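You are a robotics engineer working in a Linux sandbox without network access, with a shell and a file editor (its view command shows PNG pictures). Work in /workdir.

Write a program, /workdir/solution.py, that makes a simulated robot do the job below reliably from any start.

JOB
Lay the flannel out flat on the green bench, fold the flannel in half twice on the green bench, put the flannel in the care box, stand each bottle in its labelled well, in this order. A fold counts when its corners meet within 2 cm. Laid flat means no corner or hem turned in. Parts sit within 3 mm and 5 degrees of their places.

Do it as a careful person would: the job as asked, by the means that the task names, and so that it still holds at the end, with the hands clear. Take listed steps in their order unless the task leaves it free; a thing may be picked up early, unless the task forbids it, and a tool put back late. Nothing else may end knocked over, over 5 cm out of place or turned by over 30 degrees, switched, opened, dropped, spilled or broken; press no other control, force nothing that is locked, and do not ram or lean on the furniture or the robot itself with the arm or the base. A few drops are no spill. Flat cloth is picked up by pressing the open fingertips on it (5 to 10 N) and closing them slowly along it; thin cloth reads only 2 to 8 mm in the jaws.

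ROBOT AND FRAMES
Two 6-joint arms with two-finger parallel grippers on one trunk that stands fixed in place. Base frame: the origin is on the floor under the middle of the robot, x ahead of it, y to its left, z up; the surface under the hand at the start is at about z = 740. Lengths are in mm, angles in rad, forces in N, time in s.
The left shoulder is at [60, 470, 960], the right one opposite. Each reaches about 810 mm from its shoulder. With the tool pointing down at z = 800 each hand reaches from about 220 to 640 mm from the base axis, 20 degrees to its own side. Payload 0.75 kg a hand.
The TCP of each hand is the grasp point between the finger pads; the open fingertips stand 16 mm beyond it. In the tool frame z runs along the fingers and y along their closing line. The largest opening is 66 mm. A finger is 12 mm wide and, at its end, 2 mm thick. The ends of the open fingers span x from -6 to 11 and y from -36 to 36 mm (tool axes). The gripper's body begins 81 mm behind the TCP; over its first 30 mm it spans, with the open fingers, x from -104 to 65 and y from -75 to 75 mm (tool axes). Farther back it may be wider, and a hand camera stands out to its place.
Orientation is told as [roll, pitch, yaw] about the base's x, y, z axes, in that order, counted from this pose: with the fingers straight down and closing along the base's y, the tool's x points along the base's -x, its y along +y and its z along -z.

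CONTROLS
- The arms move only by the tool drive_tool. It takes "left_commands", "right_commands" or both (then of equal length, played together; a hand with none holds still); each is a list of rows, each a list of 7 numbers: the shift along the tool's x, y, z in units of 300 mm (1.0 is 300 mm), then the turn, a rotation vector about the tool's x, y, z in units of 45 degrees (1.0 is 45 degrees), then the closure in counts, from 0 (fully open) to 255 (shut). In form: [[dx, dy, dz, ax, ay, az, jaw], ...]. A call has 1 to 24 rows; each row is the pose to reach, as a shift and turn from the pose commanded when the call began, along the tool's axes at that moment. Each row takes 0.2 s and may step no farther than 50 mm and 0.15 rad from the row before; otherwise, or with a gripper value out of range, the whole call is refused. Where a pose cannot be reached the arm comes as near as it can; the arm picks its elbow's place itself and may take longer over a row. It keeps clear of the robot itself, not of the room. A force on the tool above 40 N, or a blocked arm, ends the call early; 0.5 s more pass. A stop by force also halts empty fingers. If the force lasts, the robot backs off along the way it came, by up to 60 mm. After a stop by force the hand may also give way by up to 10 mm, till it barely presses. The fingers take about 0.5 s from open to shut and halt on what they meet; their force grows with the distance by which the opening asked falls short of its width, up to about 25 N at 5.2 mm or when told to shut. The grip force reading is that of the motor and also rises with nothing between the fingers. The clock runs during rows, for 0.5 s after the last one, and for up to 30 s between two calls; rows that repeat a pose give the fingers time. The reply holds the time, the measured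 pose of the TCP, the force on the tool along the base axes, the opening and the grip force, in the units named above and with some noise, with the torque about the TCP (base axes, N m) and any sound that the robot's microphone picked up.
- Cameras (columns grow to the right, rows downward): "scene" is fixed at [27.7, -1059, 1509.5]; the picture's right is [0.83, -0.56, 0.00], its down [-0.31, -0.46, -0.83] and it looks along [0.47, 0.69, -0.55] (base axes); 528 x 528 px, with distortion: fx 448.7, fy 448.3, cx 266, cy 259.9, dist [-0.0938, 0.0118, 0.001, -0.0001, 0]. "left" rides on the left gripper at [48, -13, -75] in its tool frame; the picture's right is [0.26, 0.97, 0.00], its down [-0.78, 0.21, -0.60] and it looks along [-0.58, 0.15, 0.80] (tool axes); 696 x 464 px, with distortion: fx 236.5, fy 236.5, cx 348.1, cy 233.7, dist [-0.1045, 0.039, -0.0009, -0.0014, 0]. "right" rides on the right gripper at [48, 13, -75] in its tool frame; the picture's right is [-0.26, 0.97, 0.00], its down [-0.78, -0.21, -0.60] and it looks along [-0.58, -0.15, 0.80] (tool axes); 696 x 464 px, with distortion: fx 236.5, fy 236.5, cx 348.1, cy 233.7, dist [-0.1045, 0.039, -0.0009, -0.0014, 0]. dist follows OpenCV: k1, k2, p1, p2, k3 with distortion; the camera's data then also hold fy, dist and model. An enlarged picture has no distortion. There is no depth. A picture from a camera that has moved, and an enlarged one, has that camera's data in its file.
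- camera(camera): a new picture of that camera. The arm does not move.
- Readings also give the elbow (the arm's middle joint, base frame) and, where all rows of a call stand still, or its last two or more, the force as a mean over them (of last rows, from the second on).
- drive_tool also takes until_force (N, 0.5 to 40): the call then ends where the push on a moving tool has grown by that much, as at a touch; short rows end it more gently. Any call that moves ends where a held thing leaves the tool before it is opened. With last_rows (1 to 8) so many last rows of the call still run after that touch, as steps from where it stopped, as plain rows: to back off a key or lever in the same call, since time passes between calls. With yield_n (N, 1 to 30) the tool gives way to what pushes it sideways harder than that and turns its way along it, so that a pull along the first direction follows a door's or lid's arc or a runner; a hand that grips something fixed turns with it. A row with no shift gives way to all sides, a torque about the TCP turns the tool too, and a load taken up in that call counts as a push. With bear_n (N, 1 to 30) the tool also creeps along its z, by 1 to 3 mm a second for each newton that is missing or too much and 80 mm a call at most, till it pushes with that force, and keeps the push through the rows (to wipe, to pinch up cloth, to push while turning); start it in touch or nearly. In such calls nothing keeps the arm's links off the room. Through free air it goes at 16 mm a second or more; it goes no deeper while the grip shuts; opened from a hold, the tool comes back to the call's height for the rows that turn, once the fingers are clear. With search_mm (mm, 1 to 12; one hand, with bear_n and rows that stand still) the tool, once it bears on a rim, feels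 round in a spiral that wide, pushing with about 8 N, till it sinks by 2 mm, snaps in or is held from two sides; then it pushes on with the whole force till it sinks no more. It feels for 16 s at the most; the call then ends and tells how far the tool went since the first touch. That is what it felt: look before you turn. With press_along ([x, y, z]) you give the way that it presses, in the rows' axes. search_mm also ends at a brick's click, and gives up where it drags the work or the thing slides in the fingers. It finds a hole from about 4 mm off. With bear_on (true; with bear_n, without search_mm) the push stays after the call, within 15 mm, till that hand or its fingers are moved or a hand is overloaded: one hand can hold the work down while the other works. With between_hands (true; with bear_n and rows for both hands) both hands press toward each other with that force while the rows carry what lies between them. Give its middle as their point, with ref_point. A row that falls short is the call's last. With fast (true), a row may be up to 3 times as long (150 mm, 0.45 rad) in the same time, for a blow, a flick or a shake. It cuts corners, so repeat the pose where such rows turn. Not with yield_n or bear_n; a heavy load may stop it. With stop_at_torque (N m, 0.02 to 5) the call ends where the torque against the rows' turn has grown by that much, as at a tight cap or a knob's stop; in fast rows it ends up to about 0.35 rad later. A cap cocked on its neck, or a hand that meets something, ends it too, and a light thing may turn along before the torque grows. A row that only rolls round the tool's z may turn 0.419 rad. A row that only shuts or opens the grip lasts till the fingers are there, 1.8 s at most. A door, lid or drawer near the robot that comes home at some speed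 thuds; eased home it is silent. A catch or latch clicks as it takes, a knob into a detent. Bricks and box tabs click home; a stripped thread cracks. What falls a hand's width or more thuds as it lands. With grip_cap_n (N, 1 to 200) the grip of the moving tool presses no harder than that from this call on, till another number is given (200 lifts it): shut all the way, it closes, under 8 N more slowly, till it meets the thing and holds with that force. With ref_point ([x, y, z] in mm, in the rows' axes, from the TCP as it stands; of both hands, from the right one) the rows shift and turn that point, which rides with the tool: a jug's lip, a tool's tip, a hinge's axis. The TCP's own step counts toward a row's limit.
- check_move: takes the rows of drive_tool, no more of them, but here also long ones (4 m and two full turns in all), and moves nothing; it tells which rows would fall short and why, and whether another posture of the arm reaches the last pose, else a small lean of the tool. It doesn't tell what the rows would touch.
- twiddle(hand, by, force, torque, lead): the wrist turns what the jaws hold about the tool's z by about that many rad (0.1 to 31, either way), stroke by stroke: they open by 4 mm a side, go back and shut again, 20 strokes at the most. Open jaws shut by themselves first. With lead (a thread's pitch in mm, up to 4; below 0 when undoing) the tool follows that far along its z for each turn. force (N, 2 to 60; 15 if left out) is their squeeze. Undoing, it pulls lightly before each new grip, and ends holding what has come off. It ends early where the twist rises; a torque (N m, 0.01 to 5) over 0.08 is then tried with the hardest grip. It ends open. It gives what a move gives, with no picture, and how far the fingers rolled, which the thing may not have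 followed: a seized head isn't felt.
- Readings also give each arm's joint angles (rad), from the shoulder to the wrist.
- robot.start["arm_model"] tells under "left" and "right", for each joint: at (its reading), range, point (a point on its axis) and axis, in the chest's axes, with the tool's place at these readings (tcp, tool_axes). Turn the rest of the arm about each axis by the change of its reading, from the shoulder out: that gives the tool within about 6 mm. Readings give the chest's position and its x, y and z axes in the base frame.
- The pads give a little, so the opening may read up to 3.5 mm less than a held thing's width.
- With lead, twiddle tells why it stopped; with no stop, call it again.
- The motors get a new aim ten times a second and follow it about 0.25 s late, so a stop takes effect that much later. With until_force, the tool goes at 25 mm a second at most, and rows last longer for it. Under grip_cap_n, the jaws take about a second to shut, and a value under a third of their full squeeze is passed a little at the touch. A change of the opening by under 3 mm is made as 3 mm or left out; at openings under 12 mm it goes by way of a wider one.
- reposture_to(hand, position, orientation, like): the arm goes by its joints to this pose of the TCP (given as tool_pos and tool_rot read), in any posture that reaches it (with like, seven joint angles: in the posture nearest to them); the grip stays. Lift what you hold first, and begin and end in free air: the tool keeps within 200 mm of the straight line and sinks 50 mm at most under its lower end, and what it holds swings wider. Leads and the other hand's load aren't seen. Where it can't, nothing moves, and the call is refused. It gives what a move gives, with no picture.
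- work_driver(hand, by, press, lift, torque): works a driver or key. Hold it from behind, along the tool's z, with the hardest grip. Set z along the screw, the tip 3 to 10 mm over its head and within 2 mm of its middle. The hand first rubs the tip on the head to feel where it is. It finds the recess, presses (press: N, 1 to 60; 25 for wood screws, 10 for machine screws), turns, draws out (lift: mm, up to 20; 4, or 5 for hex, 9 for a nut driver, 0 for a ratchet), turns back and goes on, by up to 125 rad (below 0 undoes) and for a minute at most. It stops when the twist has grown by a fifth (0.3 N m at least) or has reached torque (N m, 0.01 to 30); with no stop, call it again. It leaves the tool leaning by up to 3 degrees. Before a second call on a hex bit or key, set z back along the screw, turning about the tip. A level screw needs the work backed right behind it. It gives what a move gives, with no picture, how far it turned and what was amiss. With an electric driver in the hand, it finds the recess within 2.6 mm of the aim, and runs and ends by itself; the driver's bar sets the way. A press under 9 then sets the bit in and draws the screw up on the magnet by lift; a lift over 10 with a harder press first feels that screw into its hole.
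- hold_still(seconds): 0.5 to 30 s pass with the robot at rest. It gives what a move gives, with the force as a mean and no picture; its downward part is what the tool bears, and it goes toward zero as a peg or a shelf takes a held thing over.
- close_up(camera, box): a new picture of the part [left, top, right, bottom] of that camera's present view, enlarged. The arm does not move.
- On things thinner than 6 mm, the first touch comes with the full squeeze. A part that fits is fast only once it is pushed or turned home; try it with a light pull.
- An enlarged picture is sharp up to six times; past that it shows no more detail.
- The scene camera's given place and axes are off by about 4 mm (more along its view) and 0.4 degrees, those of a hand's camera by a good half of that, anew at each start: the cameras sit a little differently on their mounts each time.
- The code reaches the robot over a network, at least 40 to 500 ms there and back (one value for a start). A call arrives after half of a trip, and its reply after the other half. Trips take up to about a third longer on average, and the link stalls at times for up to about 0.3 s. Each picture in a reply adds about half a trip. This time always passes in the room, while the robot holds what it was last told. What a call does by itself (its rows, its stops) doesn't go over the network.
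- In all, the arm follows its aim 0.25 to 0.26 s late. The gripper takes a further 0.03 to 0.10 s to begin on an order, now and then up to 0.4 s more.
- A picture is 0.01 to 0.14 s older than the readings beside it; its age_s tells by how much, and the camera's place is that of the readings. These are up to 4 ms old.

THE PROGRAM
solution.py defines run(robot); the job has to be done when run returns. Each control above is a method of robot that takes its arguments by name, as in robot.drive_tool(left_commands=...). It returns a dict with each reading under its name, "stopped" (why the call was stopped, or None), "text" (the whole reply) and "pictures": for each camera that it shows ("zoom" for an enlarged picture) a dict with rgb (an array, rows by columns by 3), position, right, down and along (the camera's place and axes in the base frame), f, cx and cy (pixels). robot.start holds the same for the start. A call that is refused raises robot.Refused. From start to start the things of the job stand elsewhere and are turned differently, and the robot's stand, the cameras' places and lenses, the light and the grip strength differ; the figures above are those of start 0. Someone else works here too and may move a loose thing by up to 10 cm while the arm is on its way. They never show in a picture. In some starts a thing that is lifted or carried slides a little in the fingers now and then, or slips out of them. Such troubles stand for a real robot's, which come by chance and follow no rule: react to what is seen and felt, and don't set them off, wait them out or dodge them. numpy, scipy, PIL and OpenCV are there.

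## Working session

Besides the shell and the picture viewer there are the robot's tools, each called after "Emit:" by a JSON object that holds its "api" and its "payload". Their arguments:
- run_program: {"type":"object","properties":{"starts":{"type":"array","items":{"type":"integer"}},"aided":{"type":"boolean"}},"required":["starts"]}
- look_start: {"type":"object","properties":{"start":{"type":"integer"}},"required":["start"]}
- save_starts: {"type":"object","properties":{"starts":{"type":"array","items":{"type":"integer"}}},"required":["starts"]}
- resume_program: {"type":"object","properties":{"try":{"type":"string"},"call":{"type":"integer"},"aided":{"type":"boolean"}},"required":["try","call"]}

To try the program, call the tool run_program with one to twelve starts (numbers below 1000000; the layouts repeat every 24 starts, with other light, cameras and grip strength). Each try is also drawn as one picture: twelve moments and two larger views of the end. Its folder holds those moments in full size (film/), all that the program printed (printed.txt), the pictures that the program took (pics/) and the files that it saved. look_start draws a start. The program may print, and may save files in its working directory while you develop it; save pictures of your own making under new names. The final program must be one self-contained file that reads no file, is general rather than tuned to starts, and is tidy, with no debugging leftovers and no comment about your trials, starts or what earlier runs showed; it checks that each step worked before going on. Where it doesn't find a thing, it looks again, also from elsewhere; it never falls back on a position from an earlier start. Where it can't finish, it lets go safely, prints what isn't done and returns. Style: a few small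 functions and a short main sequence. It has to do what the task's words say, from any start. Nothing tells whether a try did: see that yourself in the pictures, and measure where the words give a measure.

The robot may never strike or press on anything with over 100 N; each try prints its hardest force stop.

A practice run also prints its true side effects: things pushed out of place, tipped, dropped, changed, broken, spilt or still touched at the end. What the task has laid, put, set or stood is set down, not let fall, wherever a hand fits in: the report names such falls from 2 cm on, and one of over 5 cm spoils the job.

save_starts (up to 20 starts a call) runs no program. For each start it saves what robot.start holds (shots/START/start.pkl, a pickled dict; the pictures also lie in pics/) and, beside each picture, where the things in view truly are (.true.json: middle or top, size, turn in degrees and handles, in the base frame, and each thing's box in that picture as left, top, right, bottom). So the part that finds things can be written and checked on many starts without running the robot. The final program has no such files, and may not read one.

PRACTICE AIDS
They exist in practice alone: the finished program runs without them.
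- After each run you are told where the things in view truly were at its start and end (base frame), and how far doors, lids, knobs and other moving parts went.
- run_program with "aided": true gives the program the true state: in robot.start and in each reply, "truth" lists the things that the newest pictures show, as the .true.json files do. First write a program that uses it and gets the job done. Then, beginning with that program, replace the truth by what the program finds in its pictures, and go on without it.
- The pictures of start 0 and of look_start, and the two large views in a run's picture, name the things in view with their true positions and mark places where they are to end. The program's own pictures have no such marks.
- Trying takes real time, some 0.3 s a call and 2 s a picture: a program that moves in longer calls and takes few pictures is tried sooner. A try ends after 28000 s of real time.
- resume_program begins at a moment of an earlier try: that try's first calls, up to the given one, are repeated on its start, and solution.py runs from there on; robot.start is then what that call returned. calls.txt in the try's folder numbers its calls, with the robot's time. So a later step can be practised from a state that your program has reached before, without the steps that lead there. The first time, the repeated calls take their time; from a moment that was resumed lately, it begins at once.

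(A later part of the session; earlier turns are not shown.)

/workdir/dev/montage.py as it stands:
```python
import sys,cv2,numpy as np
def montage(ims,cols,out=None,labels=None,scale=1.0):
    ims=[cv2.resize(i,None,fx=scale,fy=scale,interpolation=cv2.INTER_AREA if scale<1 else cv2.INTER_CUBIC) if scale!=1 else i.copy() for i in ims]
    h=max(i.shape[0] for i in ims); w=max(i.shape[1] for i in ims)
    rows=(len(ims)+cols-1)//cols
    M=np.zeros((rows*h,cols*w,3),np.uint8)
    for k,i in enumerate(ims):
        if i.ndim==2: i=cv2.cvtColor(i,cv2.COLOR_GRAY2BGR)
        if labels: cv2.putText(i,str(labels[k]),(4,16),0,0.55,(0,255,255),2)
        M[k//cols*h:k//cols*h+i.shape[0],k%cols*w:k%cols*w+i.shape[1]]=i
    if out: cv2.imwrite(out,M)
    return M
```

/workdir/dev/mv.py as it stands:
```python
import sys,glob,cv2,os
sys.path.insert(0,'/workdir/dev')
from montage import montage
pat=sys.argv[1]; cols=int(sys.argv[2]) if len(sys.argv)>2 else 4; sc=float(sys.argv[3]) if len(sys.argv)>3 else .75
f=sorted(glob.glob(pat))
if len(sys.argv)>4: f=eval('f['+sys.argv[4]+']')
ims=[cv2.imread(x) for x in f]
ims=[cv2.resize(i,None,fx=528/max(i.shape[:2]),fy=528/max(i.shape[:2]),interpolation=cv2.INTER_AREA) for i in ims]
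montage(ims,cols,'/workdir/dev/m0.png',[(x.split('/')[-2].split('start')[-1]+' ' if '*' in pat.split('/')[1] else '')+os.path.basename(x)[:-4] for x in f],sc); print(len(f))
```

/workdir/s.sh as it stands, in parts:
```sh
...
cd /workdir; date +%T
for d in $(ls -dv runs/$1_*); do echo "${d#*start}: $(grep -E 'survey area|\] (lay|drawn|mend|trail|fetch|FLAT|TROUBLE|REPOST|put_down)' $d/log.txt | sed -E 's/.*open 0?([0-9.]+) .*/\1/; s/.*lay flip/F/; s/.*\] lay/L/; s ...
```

```bash
cd /workdir && grep -E 'survey area|mend|lay|drawn|pair' runs/101_start74/log.txt | cut -c1-190; python3 dev/mv.py "runs/101_start74/v*survey.jpg" 6 0.7
```

```text
[65 t=77 r=66] survey area 20439 short [232.  89. 182. 152.] miss [39. 16. 28.  6.] bulk [0.0, 0.27, 0.06, 0.04] [[455, 103, 741], [478, 40, 763], [357, 38, 741], [364, 232, 741]] open 0.24 
[65 t=77 r=66] pair [([360.0, 229.0], 'true', 'end', 0.0, 'c3'), ([467.0, 44.0], 'true', 'end', 0.5, 'c1')]
[76 t=100 r=110] lay
[102 t=138 r=192] survey area 46292 short [286. -50. 265. -59.] miss [161.  12.  10. 130.] bulk [0.0, 0.27, 0.09, 0.0] [[424, -14, 743], [578, -148, 741], [417, 55, 746], [566, 224, 741]] op
[102 t=138 r=192] pair [([566.0, 220.0], 'true', 'end', 0.15, 'c3'), ([423.0, -19.0], 'true', 'end', 0.3, 'c0')]
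[112 t=165 r=239] lay
[120 t=175 r=257] survey area 45835 short [278. -52.  55.  42.] miss [  2.  33.  13. 167.] bulk [0.02, 0.12, 0.1, 0.0] [[431, -14, 758], [578, -149, 741], [411, 59, 746], [566, 223, 741]] op
[120 t=175 r=257] pair [([561.0, 218.0], 'true', 'end', 0.15, 'c3'), ([426.0, -19.0], 'true', 'end', 0.3, 'c0')]
[130 t=199 r=309] lay
[143 t=224 r=384] survey area 89397 short [23.  6. -1. 25.] miss [12.  6.  7.  4.] bulk [0.03, 0.11, 0.01, 0.04] [[295, -127, 762], [560, -165, 752], [601, 146, 741], [306, 159, 741]] open 0
[143 t=224 r=384] mend [ 281.9 -138.1] [-0.8 -0.6]
[156 t=244 r=410] survey area 91125 short [ 7.  6. -1. 16.] miss [3. 5. 6. 5.] bulk [0.02, 0.1, 0.0, 0.03] [[280, -138, 755], [562, -166, 752], [601, 146, 741], [306, 160, 741]] open 0.97 to
[156 t=244 r=410] mend [314.6 161. ] [0.1 1. ]
[168 t=260 r=434] survey area 90817 short [ 6.  5. -1. 19.] miss [2. 6. 5. 4.] bulk [0.02, 0.1, 0.0, 0.03] [[280, -138, 755], [562, -166, 752], [598, 146, 741], [303, 159, 741]] open 0.97 to
[168 t=260 r=435] pair [([594.0, 142.0], 'true', 'end', 0.4, 'c2'), ([561.0, -164.0], 'true', 'end', 0.2, 'c1')]
[183 t=286 r=479] lay
[198 t=315 r=543] survey area 83187 short [44. -1. 28.  5.] miss [12.  2.  8.  2.] bulk [0.15, 0.01, 0.0, 0.09] [[369, -159, 741], [623, -169, 744], [629, 143, 741], [375, 149, 741]] open 0.
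[198 t=315 r=543] pair [([623.0, 140.0], 'true', 'end', 0.55, 'c2'), ([615.0, -173.0], 'true', 'end', 0.45, 'c1')]
[213 t=341 r=586] lay
[228 t=370 r=654] survey area 91780 short [19.  8. 18.  2.] miss [11.  8.  2. 23.] bulk [0.03, 0.05, 0.0, 0.03] [[360, -167, 756], [639, -142, 748], [630, 163, 741], [365, 132, 741]] open 0.
[228 t=370 r=654] mend [ 349.6 -163.8] [-1.  -0.1]
[233 t=383 r=670] mend [ 621.8 -155.7] [ 0. -1.]
[239 t=398 r=687] mend [329.1 132.3] [-1.  -0.1]
[249 t=413 r=706] survey area 90297 short [19.  8. 13. 14.] miss [11.  7.  3. 17.] bulk [0.04, 0.06, 0.0, 0.03] [[361, -167, 753], [637, -141, 747], [630, 163, 741], [362, 134, 741]] open 0.
[249 t=413 r=706] mend [ 351.6 -163.9] [-1.  -0.1]
[254 t=426 r=722] mend [ 623.7 -152.1] [ 0. -1.]
[263 t=443 r=740] mend [334.3 140.3] [-0.8  0.7]
[276 t=463 r=764] survey area 89955 short [18. 13. 15.  8.] miss [12.  4.  3. 14.] bulk [0.01, 0.06, 0.01, 0.03] [[368, -170, 754], [640, -141, 746], [630, 163, 741], [357, 128, 741]] open 0
[288 t=480 r=785] survey area 84859 short [61.  5. 11.  2.] miss [ 9.  2.  8. 15.] bulk [0.02, 0.04, 0.0, 0.02] [[354, -170, 752], [589, -167, 746], [635, 140, 741], [356, 129, 741]] open 0.
[288 t=480 r=785] drawn
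[288 t=480 r=785] pair None
[288 t=480 r=785] pair [([632.0, 134.0], 'true', 'end', 0.6, 'c2'), ([585.0, -170.0], 'true', 'end', 0.35, 'c1')]
[302 t=506 r=826] lay
[317 t=536 r=891] survey area 89950 short [25. 10. 29.  4.] miss [11.  6.  4. 34.] bulk [0.03, 0.07, 0.0, 0.02] [[361, -168, 754], [634, -140, 748], [631, 162, 741], [369, 123, 751]] open 0.
[317 t=536 r=891] mend [ 349.7 -164.6] [-1.  -0.1]
[323 t=550 r=904] mend [ 615.4 -152.9] [-0. -1.]
[328 t=564 r=917] mend [617.5 161.3] [0. 1.]
[337 t=580 r=935] mend [329.6 130.9] [-1.  -0.1]
[347 t=595 r=954] survey area 88452 short [19. 20. 37.  7.] miss [13.  5. 11. 32.] bulk [0.0, 0.08, 0.01, 0.03] [[363, -167, 753], [635, -141, 748], [629, 158, 741], [382, 120, 747]] open 0.
[356 t=610 r=974] survey area 85003 short [59.  7. 29.  3.] miss [12.  2. 13. 35.] bulk [0.02, 0.06, 0.01, 0.02] [[352, -166, 753], [586, -171, 748], [639, 133, 741], [380, 121, 748]] open 0
[356 t=610 r=974] drawn
[356 t=610 r=974] pair [([633.0, 130.0], 'true', 'end', 0.65, 'c2'), ([584.0, -172.0], 'true', 'end', 0.35, 'c1')]
[371 t=636 r=1015] lay
[386 t=665 r=1092] survey area 92360 short [19.  2. 18.  2.] miss [12.  3.  4. 22.] bulk [0.02, 0.07, 0.01, 0.03] [[344, -159, 754], [620, -160, 749], [635, 151, 741], [364, 139, 741]] open 
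[386 t=665 r=1092] mend [ 332.3 -165.7] [-0.7 -0.7]
[391 t=681 r=1109] mend [329.4 150.7] [-0.7  0.7]
[400 t=697 r=1130] survey area 91346 short [20.  2. 23.  7.] miss [10.  4.  4. 24.] bulk [0.02, 0.08, 0.01, 0.04] [[344, -157, 754], [620, -160, 749], [634, 151, 741], [367, 133, 742]] open 
[400 t=697 r=1130] pair [([359.0, 145.0], 'no', 'end', 0.0, 'c3'), ([345.0, -161.0], 'true', 'end', 0.0, 'c0')]
[417 t=731 r=1211] lay
[430 t=756 r=1279] survey area 89768 short [18. 10. 12. 26.] miss [10. 17.  5. 12.] bulk [0.0, 0.12, 0.0, 0.02] [[296, -149, 746], [567, -134, 755], [559, 177, 741], [285, 126, 741]] open 0.
[430 t=756 r=1279] mend [ 307.6 -163.6] [ 0.1 -1. ]
[435 t=770 r=1296] mend [ 583.6 -140.2] [ 0.8 -0.6]
[440 t=783 r=1315] mend [266.9 126.5] [-1.  -0.1]
[449 t=796 r=1338] survey area 89620 short [ 7.  8. 20. 23.] miss [ 9.  9.  5. 14.] bulk [0.01, 0.1, 0.0, 0.01] [[292, -147, 744], [575, -135, 752], [560, 177, 741], [291, 132, 741]] open 0.
[449 t=796 r=1338] mend [ 304.3 -161.2] [ 0.1 -1. ]
[458 t=812 r=1360] mend [269.6 140. ] [-0.8  0.6]
[468 t=830 r=1385] survey area 89692 short [ 4.  6. 19. 26.] miss [10.  9.  4. 13.] bulk [0.0, 0.08, 0.0, 0.01] [[289, -142, 746], [575, -136, 752], [561, 177, 741], [291, 136, 741]] open 0.
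[468 t=830 r=1385] pair [([555.0, 172.0], 'true', 'deep', 0.35, 'c2'), ([575.0, -134.0], 'true', 'deep', 0.45, 'c1')]
[478 t=852 r=1424] lay flip
[492 t=874 r=1486] survey area 81446 short [60.  8. 32. 11.] miss [16.  5. 11.  8.] bulk [0.13, 0.01, 0.03, 0.02] [[521, -192, 741], [311, -135, 742], [321, 141, 743], [541, 109, 751]] open 
[492 t=874 r=1486] pair [([549.0, 109.0], 'true', 'end', 0.3, 'c3'), ([518.0, -194.0], 'true', 'end', 0.0, 'c0')]
[503 t=898 r=1535] lay
[519 t=927 r=1613] survey area 90601 short [11. 13. 17. 19.] miss [18. 10.  4. 12.] bulk [0.17, 0.01, 0.05, 0.05] [[650, -149, 741], [366, -163, 756], [349, 142, 758], [628, 149, 753]] open 
[519 t=927 r=1613] mend [ 352.6 -171.3] [-0.7 -0.7]
[528 t=946 r=1639] mend [ 634.1 -164.3] [ 0. -1.]
[534 t=961 r=1660] mend [344.8 145.4] [-0.7  0.7]
21
```

View /workdir/dev/m0.png

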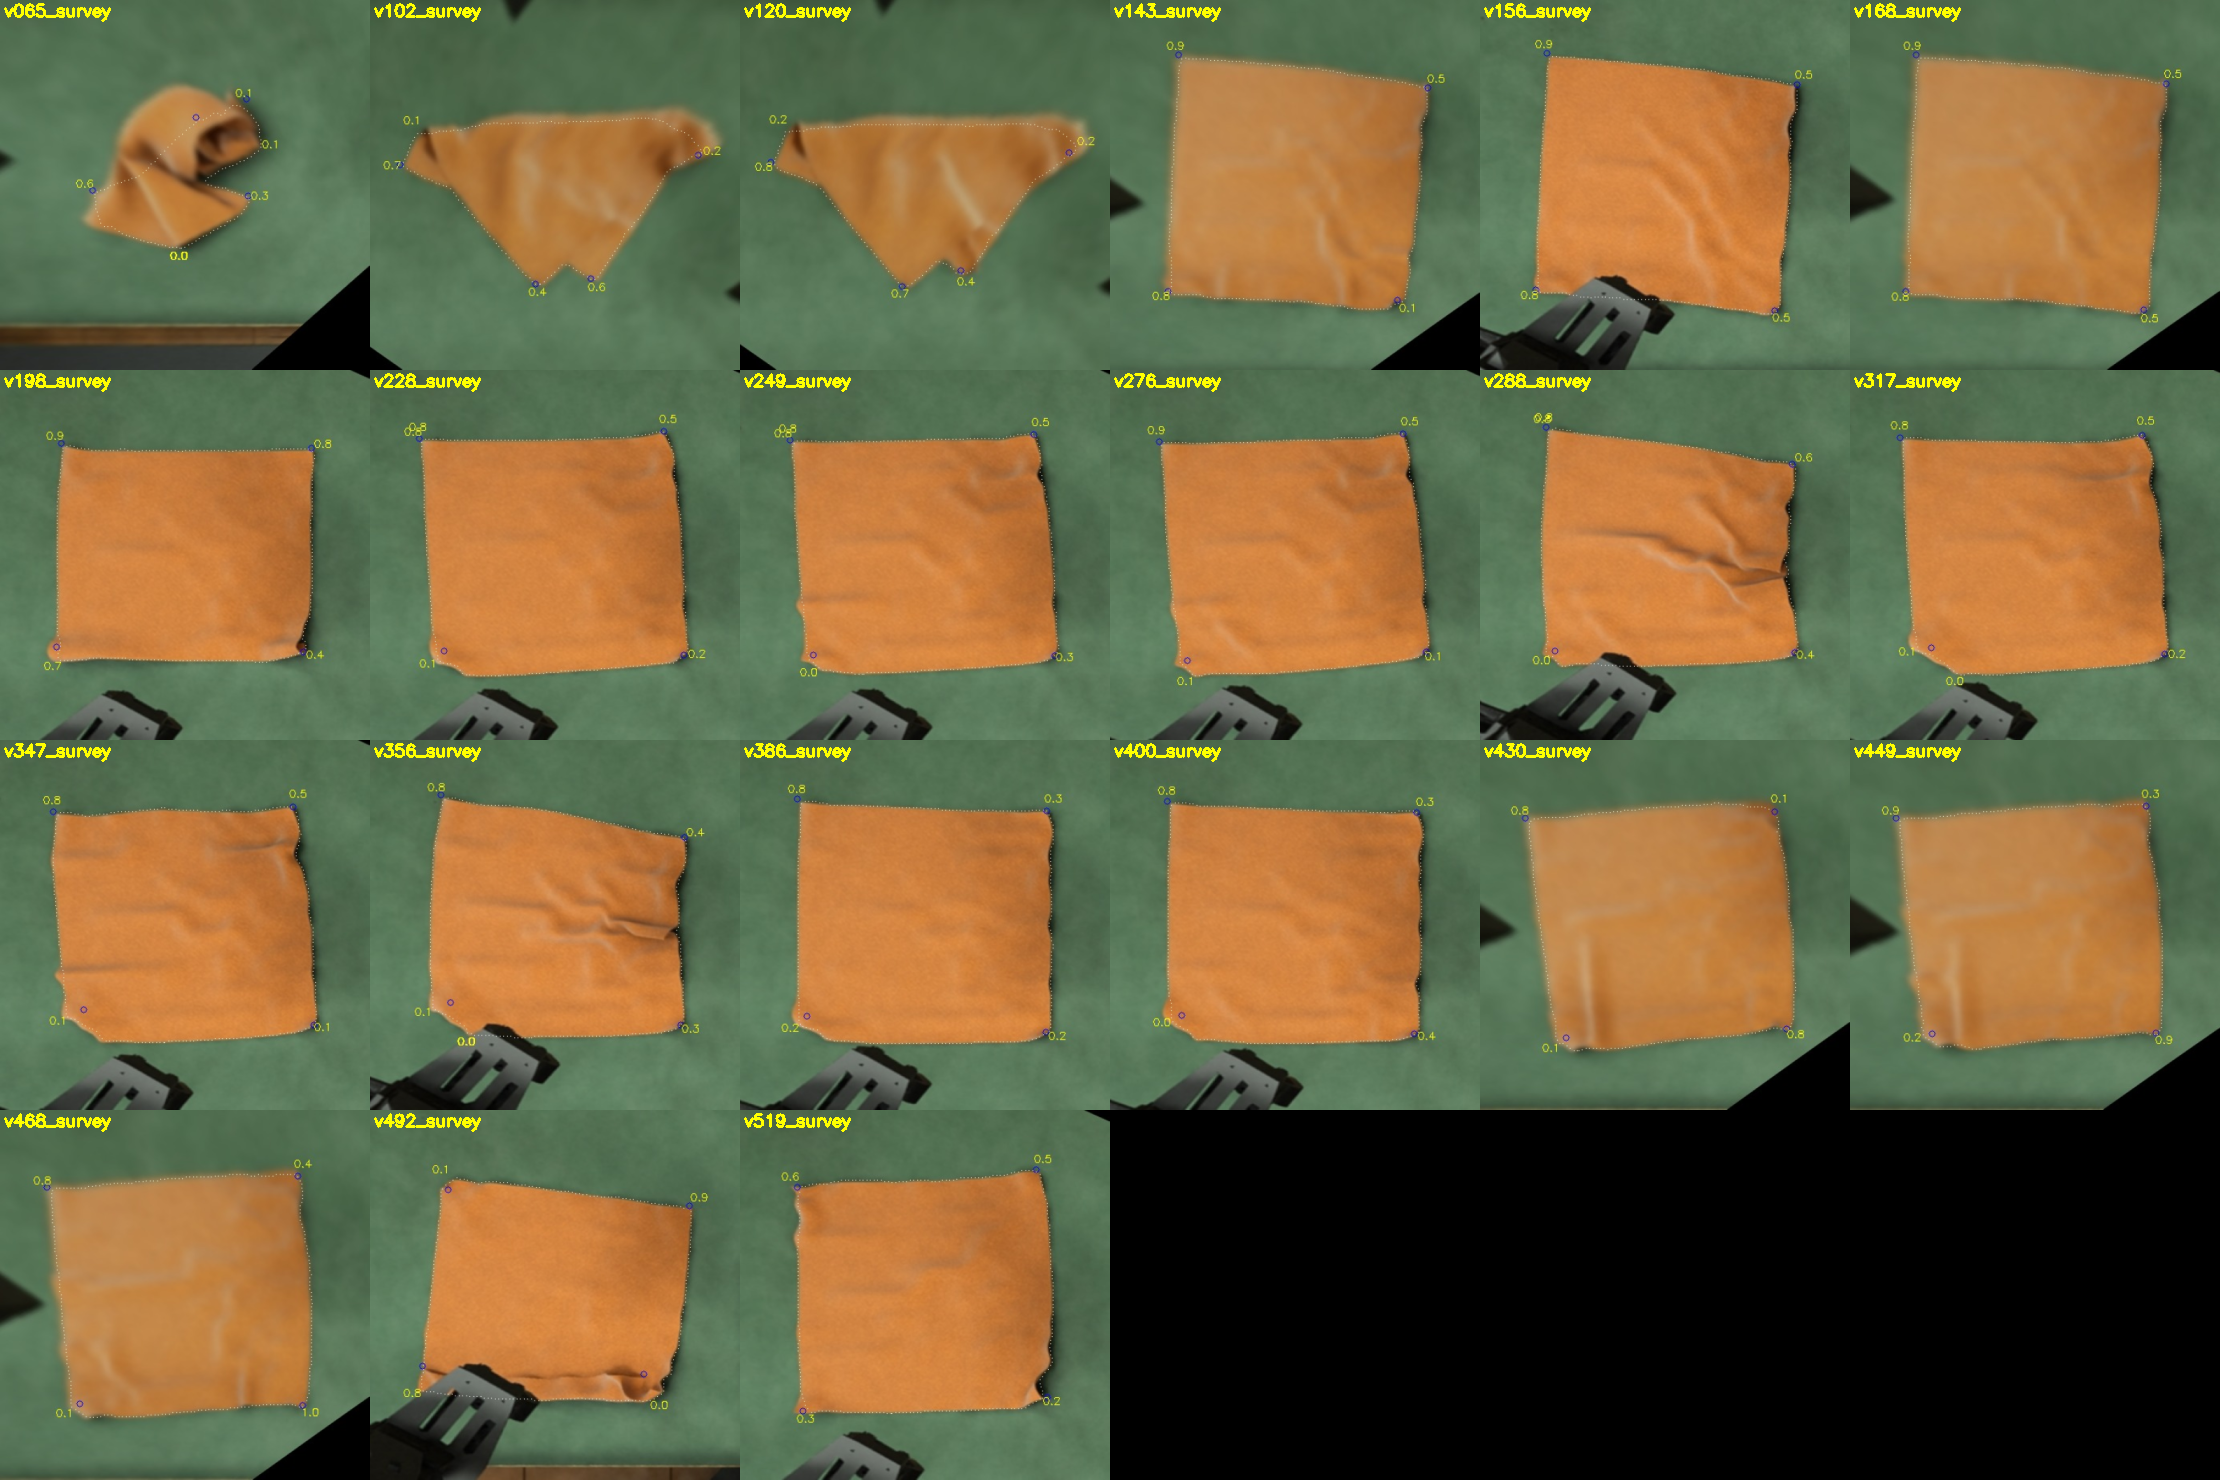

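```bash
cd /workdir && for s in 75 82; do grep -E 'survey area|mend|lay|drawn' runs/101_start$s/log.txt | sed -E 's/ t=[0-9]+ r=[0-9]+//; s/survey area//; s/bulk.*\]\] open/open/' | cut -c1-120 | tr '\n' ';' | sed 's/;\[\([0-9]*\)\]  /\n[\1] /g'; echo; done; python3 dev/mv.py "runs/101_start75/v*survey.jpg" 7 0.6; cp dev/m0.png dev/m1.png; python3 dev/mv.py "runs/101_start82/v*survey.jpg" 7 0.6
```

```text
[65]  22003 short [266.  79. 198. 114.] miss [52.  8. 20. 30.] open 0.24 top 824.0;[76] lay
[102] 51712 short [ -8. -64. 289.  19.] miss [ 13.  21. 187.  19.] open 0.54 top 776.0;[115] lay
[128] 91012 short [-0.  1. 20. 24.] miss [ 4.  5.  5. 20.] open 0.97 top 755.0;[128] mend [287.2 149.8] [-0.7  0.7]
[137] 91730 short [-0.  1. 13. 25.] miss [ 5.  5.  4. 17.] open 0.97 top 751.0;[152] lay
[167] 90072 short [ 7. 20. 13. 12.] miss [ 7.  9.  6. 14.] open 0.95 top 755.0;[167] mend [ 609.3 -141.3] [-0. -1.];[173] mend [319.6 160.2] [-0.7  0.7]
[183] 90236 short [ 4. 20. 17. 15.] miss [ 6.  8.  8. 19.] open 0.95 top 753.0
[195] 86684 short [41. 10. 12. 15.] miss [ 4.  1. 13. 21.] open 0.92 top 772.0;[195] drawn;[210] lay
[226] 88916 short [24. 23.  3.  8.] miss [ 5. 16.  3. 15.] open 0.94 top 757.0;[226] mend [ 337.5 -154.9] [-1.  -0.1];[232] mend [ 627.8 -131.3] [1.  0.1];[238] mend [ 617.5 -142.1] [-0. -1.];[243] mend [317.3 133.9] [-0.7  0.7]
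[252] 90214 short [18. 14.  2.  2.] miss [4. 4. 3. 9.] open 0.96 top 755.0;[252] mend [ 345.3 -158.8] [-1.  -0.1];[261] mend [ 641.2 -122. ] [1.  0.1];[266] mend [ 631.5 -133.2] [ 0. -1.];[266] mend [625.3 151.3] [-0.  1.]
[275] 90450 short [15. 21.  3. -1.] miss [6. 6. 4. 9.] open 0.96 top 755.0
[284] 78566 short [ 80.  34. -16.  24.] miss [ 3.  2. 22. 17.] open 0.84 top 773.0;[284] drawn;[295] lay
[311] 91397 short [ 5. 37.  3.  2.] miss [ 3. 15. 14.  8.] open 0.96 top 755.0;[321] lay
[334] 92945 short [ 2. 21. -0.  4.] miss [ 7. 15. 11.  2.] open 0.98 top 754.0;[334] mend [ 596.8 -158. ] [ 0.7 -0.7]
[347] 92581 short [-1. 23. -0.  4.] miss [10.  8. 10.  2.] open 0.98 top 752.0;[362] lay
[379] 89926 short [19. 28. -0.  2.] miss [ 4. 15. 15.  5.] open 0.96 top 755.0;[379] mend [ 607.8 -146.8] [ 0.7 -0.7];[386] mend [609.4 145.2] [0. 1.]
[399] 90335 short [11. 29.  2.  2.] miss [ 5. 16. 10.  4.] open 0.96 top 752.0;[409] lay flip
[424] 76691 short [36. 41. 28. 44.] miss [23.  2.  8. 11.] open 0.82 top 768.0;[424] mend [ 357.3 -124.5] [-0.7 -0.7]
[434] 76437 short [34. 41. 30. 34.] miss [ 8.  3.  7. 11.] open 0.82 top 768.0;[444] lay
[457] 92545 short [ 7. 10. -1. 13.] miss [15.  4.  5.  4.] open 0.98 top 755.0;[457] mend [ 283. -130.] [-0.7 -0.7];[463] mend [ 584.1 -144.7] [-0. -1.];[472] mend [594.3 147.2] [0. 1.]
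[481] 92558 short [ 2. 13.  3.  1.] miss [4. 5. 4. 4.] open 0.98 top 751.0;
[65]  20790 short [283.  62. 217.  97.] miss [ 8. 14. 17. 35.] open 0.24 top 811.0
[82] 24561 short [250.  76. 214.  94.] miss [109.  18.  14.  22.] open 0.28 top 801.0;[93] lay
[118] 36094 short [ 97. -40. 288.  35.] miss [151.  20.  15.   3.] open 0.4 top 790.0;[133] lay
[145] 88990 short [17.  3. 19. 11.] miss [ 5.  8.  3. 13.] open 0.96 top 753.0;[145] mend [ 343.3 -159.9] [ 0.1 -1. ];[151] mend [ 635.2 -118.1] [1.  0.1];[156] mend [299.2 128. ] [-0.8  0.6]
[169] 87401 short [15. 16. 13.  8.] miss [6. 6. 2. 7.] open 0.94 top 758.0;[169] mend [ 347.8 -160.9] [ 0.1 -1. ];[174] mend [ 336.6 -152.7] [-1.  -0.2];[180] mend [ 639.7 -100.8] [1.  0.2];[185] mend [ 631.2 -112.4] [ 0.1 -1. ];[185] mend [593.7 159.6] [-0.1  1. ];[192] mend [299.7 117.1] [-1.  -0.1]
[202] 83138 short [10. 44. 16.  1.] miss [ 8.  2.  2. 11.] open 0.9 top 778.0;[212] lay
[225] 90992 short [ 7.  8. 13. 11.] miss [ 3.  6.  2. 17.] open 0.98 top 756.0;[225] mend [ 631.3 -163.7] [-0. -1.];[230] mend [633.7 122.6] [0. 1.];[230] mend [333.9 130.8] [-0.7  0.7]
[240] 90961 short [ 8. 10.  5.  4.] miss [2. 6. 3. 6.] open 0.98 top 753.0
[361] 17496 short [227. 118. 245. 147.] miss [ 8. 82.  2. 25.] open 0.2 top 816.0;[373] lay
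[392] 43178 short [ 20.  30. 199. 106.] miss [10. 12.  1.  2.] open 0.48 top 787.0;[408] lay
[421] 57805 short [ 40. 119.  44. 109.] miss [ 2. 12. 32. 23.] open 0.63 top 774.0;[433] lay
[447] 38786 short [-21. 131.  84. -58.] miss [ 25. 132.  50.  12.] open 0.44 top 775.0;[457] lay
[472] 90821 short [19.  4. 10.  7.] miss [16.  3.  2.  5.] open 0.97 top 753.0;[472] mend [ 343.2 -151.1] [-0.7 -0.7];[481] mend [342.7 151.8] [-1.  0.];
20
13
```

View /workdir/dev/m1.png

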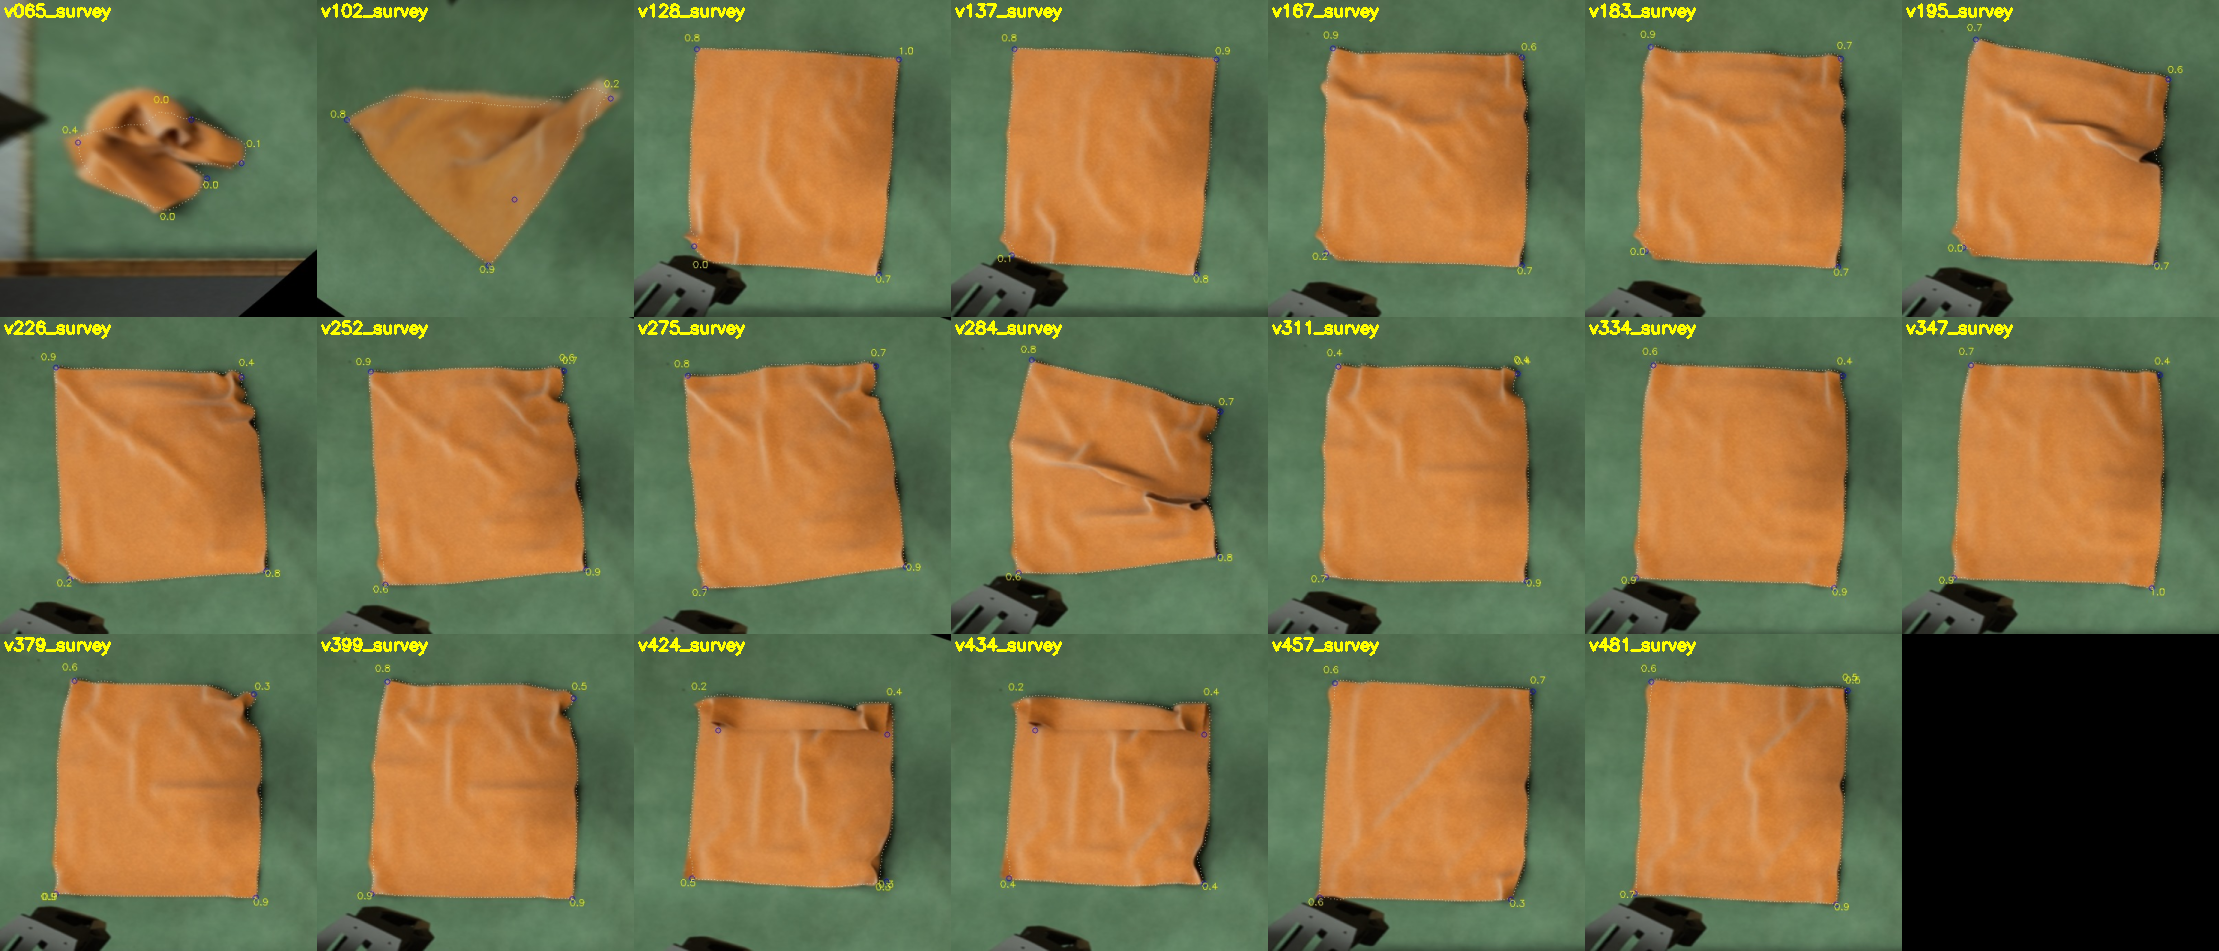

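View /workdir/dev/m0.png

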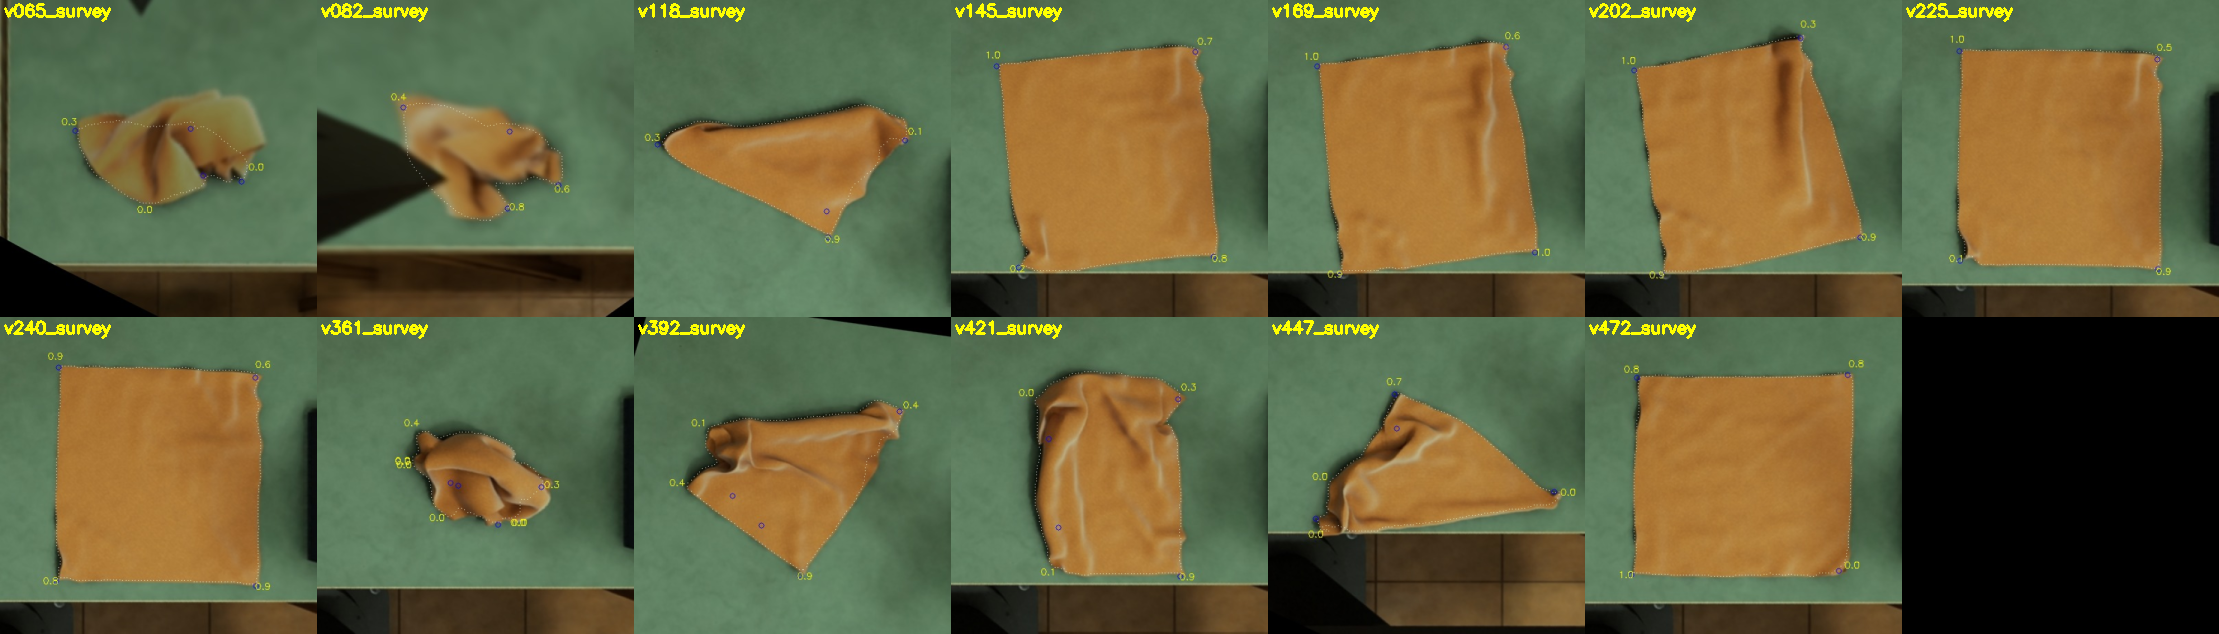

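```bash
cd /workdir && grep -h '\] corner' runs/101_*/log.txt | cut -c1-80 | tr '\n' ';'; ls runs/101_*/v*corner.jpg | tr '\n' ' '; python3 dev/mv.py "runs/101_*/v*corner.jpg" 4 0.7
```

```text
[222 t=400 r=806] corner [5, 10, 11, 14, 16, 19];[221 t=377 r=691] corner [5, 5, 5, 7, 9, 10];[489 t=933 r=1808] corner [8, 11, 13, 14, 18, 22];[544 t=930 r=1691] corner [4, 6, 10, 10, 14, 15];[311 t=501 r=911] corner [2, 6, 7, 7, 8, 9];[295 t=448 r=780] corner [5, 7, 11, 11, 13, 16];[205 t=334 r=607] corner [7, 12, 13, 16, 21, 26];[263 t=400 r=694] corner [5, 6, 8, 8, 9, 12];[299 t=500 r=855] corner [5, 10, 12, 12, 14, 21];[227 t=384 r=742] corner [4, 7, 8, 9, 11, 17];runs/101_start72/v222_corner.jpg runs/101_start73/v221_corner.jpg runs/101_start73/v489_corner.jpg runs/101_start75/v544_corner.jpg runs/101_start76/v311_corner.jpg runs/101_start77/v295_corner.jpg runs/101_start78/v205_corner.jpg runs/101_start80/v263_corner.jpg runs/101_start82/v299_corner.jpg runs/101_start83/v227_corner.jpg 10
```

View /workdir/dev/m0.png

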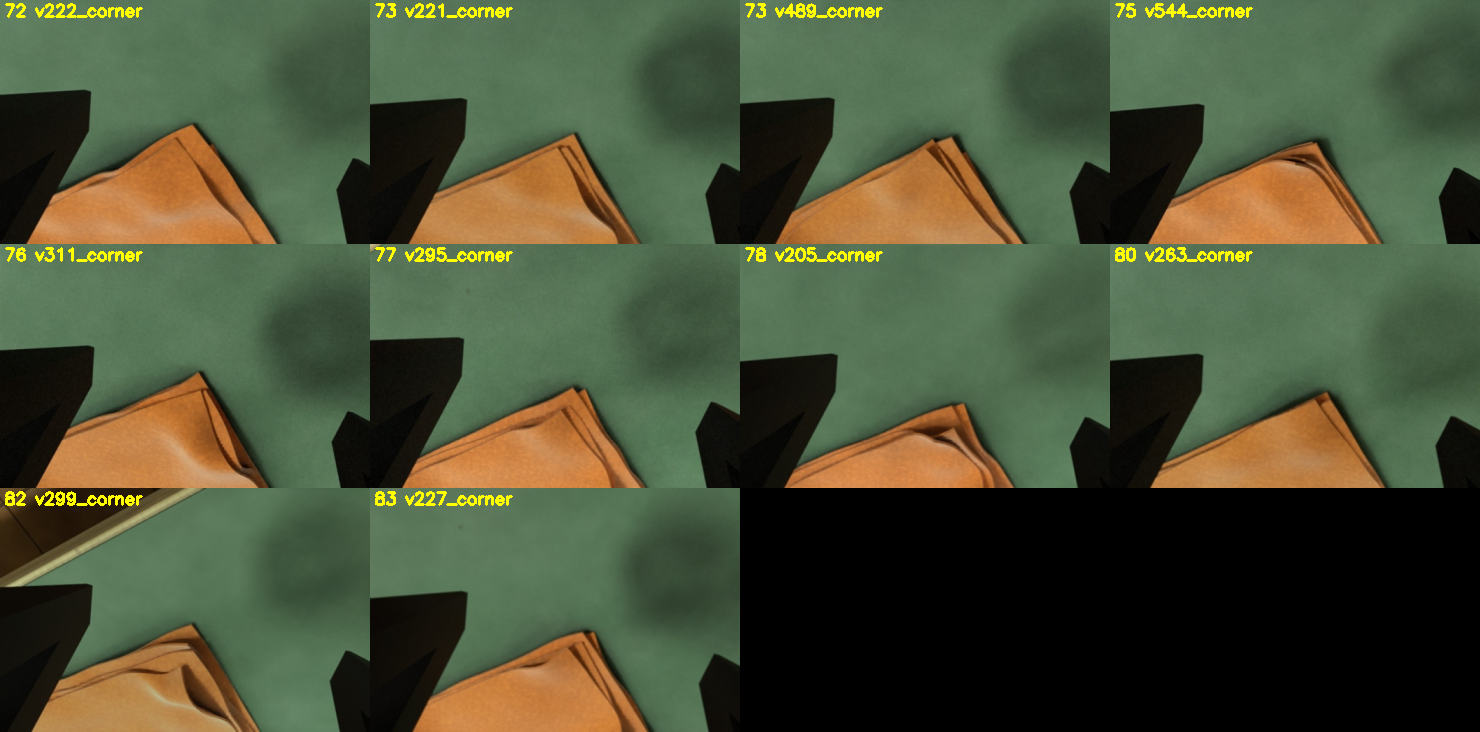

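```bash
cd /workdir && for s in 79 57; do grep -E 'survey area|mend|lay|drawn|pair|trail' runs/101_start$s/log.txt | sed -E 's/ t=[0-9]+ r=[0-9]+//; s/survey area//; s/bulk.*\]\] open/open/; s/ top.*//; s/\.0//g; s/.(true|end).,//g' | cut -c1-100 | tr '\n' ';' | sed 's/;\[\([0-9]*\)\]  /\n[\1] /g'; echo; done; python3 dev/mv.py "runs/101_start79/v*survey.jpg" 8 0.5; cp dev/m0.png dev/m1.png; python3 dev/mv.py "runs/101_start57/v*survey.jpg" 8 0.5; python3 -c "
import cv2,numpy as np
a=cv2.imread('dev/m1.png');b=cv2.imread('dev/m0.png');cv2.imwrite('dev/m0.png',np.vstack([a,b]))"
```

```text
[88]  22140 short [160. 100. 215. 158.] miss [37.  9.  9. 26.] open 0.26;[88] pair None
[101] 26424 short [238. 100. 125. 112.] miss [ 8.  3. 63.  6.] open 0.29;[101] pair [([485, 229],   0, 'c3'), ([479, 3], 'no',  0.55, 'c1')];[115] lay
[139] 43754 short [ 80. -80.  66. 236.] miss [19.  8. 37.  3.] open 0.48;[139] pair [([581, 247],   0.1, 'c3'), ([425, 61],   0.6, 'c0')];[157] lay
[171] 42129 short [ 71. -78.  47. 257.] miss [14.  5. 25.  3.] open 0.46;[171] pair [([274, -62],   0.1, 'c0'), ([542, -78],   0.55, 'c1')];[188] lay
[201] 46701 short [-88. 292.  70.   2.] miss [37.  4. 17. 22.] open 0.5;[201] pair [([527, 216],   0, 'c3'), ([286, -104],   0, 'c1')];[211] lay
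[229] 45688 short [ 36. -75.  39. 286.] miss [14. 32. 16.  2.] open 0.5;[229] pair None;[241] trail left
[250] 23936 short [124. 108. 162. 225.] miss [ 7. 43. 11. 18.] open 0.27;[250] pair [([376, 153],   0, 'c3'), ([425, -72], 'no',  0.45, 'c0')];[264] lay
[277] 39478 short [253.  62.  -2. 101.] miss [30. 25. 47.  6.] open 0.44;[277] pair [([310, 169],   0, 'c3'), ([539, -9], 'no',  0.5, 'c1')];[288] lay
[304] 49144 short [ 40. -81.  34. 271.] miss [27. 36.  9.  6.] open 0.53;[304] pair [([407, 67],   0, 'c0'), ([605, -141], 'no',  0.4, 'c1')];[314] lay
[327] 84658 short [39. 18. 36. 18.] miss [15. 18. 20. 13.] open 0.93;[327] pair [([572, 147],   0.2, 'c3'), ([520, -122],   0.25, 'c2')];[337] lay
[353] 90450 short [ 6.  8.  9. 35.] miss [22.  4.  8.  8.] open 0.97
[365] 88247 short [24.  4.  5. 36.] miss [19.  1. 10. 10.] open 0.95;[365] drawn;[365] pair [([629, 150],   0.5, 'c3'), ([557, -129],   0.3, 'c2')];[376] lay
[390] 89561 short [22. 28. 14. 23.] miss [26. 16. 14.  6.] open 0.96;[390] mend [309.2 -86. ] [-0.7 -0.7];[396] mend [612.3 -80.9] [ 0. -1.];[396] mend [614.5 212.3] [0.7 0.7]
[409] 90122 short [ 7. 28.  7. 31.] miss [24.  8. 14.  7.] open 0.97;[409] pair [([304, 196],  'deep', 0, 'c0'), ([310, -65], 'no', 'deep', 0.45, 'c1')];[419] lay flip
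[434] 81884 short [21. 49. 26. 35.] miss [12. 21.  9. 12.] open 0.87;[434] mend [354.6 -97.4] [-0.7 -0.7];[441] mend [350.1 197.9] [-0.7  0.7]
[454] 80732 short [18. 47. 29. 34.] miss [ 5. 21. 10.  8.] open 0.86;[454] pair [([359, 187],   0, 'c3'), ([359, -92],   0, 'c2')];[464] lay;
[95]  22673 short [282.  59. 237.  74.] miss [18. 28. 24.  5.] open 0.25;[95] pair None
[108] 26669 short [238.  78. 165. 114.] miss [65.  9. 22. 26.] open 0.29;[108] pair [([553, 232],   0, 'c3'), ([458, 11],   0.55, 'c1')];[122] lay
[150] 57958 short [ 11. 251. -33.   5.] miss [ 6. 49. 68. 23.] open 0.62;[150] pair None;[159] trail left
[168] 31104 short [284. -15. 234.  14.] miss [ 6.  8. 44. 80.] open 0.35;[168] pair [([466, 268], 'no',  0, 'c1'), ([493, -56], 'no',  0.35, 'c3')];[178] lay
[197] 52056 short [274. -34.  16.  55.] miss [ 58.   9.   8. 143.] open 0.56;[197] pair [([406, 77],   0, 'c2'), ([584, -116],   0.5, 'c3')];[208] lay
[222] 78757 short [30. 56. 19.  5.] miss [ 3. 23. 18.  2.] open 0.85
[231] 70402 short [96. 66. 16. 17.] miss [ 1. 17. 17. 26.] open 0.8;[231] drawn;[231] pair [([325, 224],   0, 'c2'), ([302, -50], 'no',  0, 'c3')];[245] lay
[259] 69626 short [61. 85. 23. 13.] miss [ 1.  9. 26.  8.] open 0.77;[259] pair [([308, 178],   0, 'c2'), ([302, -100], 'no',  0, 'c3')];[280] lay
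[296] 78224 short [15. 85. 21.  1.] miss [ 9.  8. 20.  2.] open 0.84
[306] 68234 short [91. 77. 23.  4.] miss [ 1. 11. 24. 17.] open 0.78;[306] drawn;[306] pair [([319, 199],   0, 'c2'), ([302, -89], 'no',  0, 'c3')];[320] lay
[335] 76453 short [46. 87. 22.  1.] miss [11. 10. 26. 10.] open 0.84;[340] trail left
[349] 38738 short [251.  78.  80. -35.] miss [ 6.  6.  2. 37.] open 0.43;[349] pair [([572, 169], 'no',  0.15, 'c1'), ([443, -50], 'no',  0.45, 'c2')];[359] lay
[378] 84188 short [ 7. 23. 16. 39.] miss [ 1. 29. 12.  4.] open 0.92;[378] pair [([355, 145],   0, 'c0'), ([418, -122],   0, 'c3')];[388] lay
[402] 89422 short [ 27. -10.  24.  34.] miss [27.  9. 10.  8.] open 0.96
[410] 83162 short [52. 17.  5. 42.] miss [29.  4. 11. 12.] open 0.91;[410] drawn;[410] pair [([596, 173],   0.3, 'c1'), ([572, -122],   0.5, 'c2')];[424] lay
[439] 87754 short [41. 13. 32. 22.] miss [40. 14. 14.  7.] open 0.94;[439] pair [([344, 211],  'deep', 0, 'c0'), ([331, -59], 'no', 'deep', 0.45, 'c3')];[458] lay flip;
16
16
```

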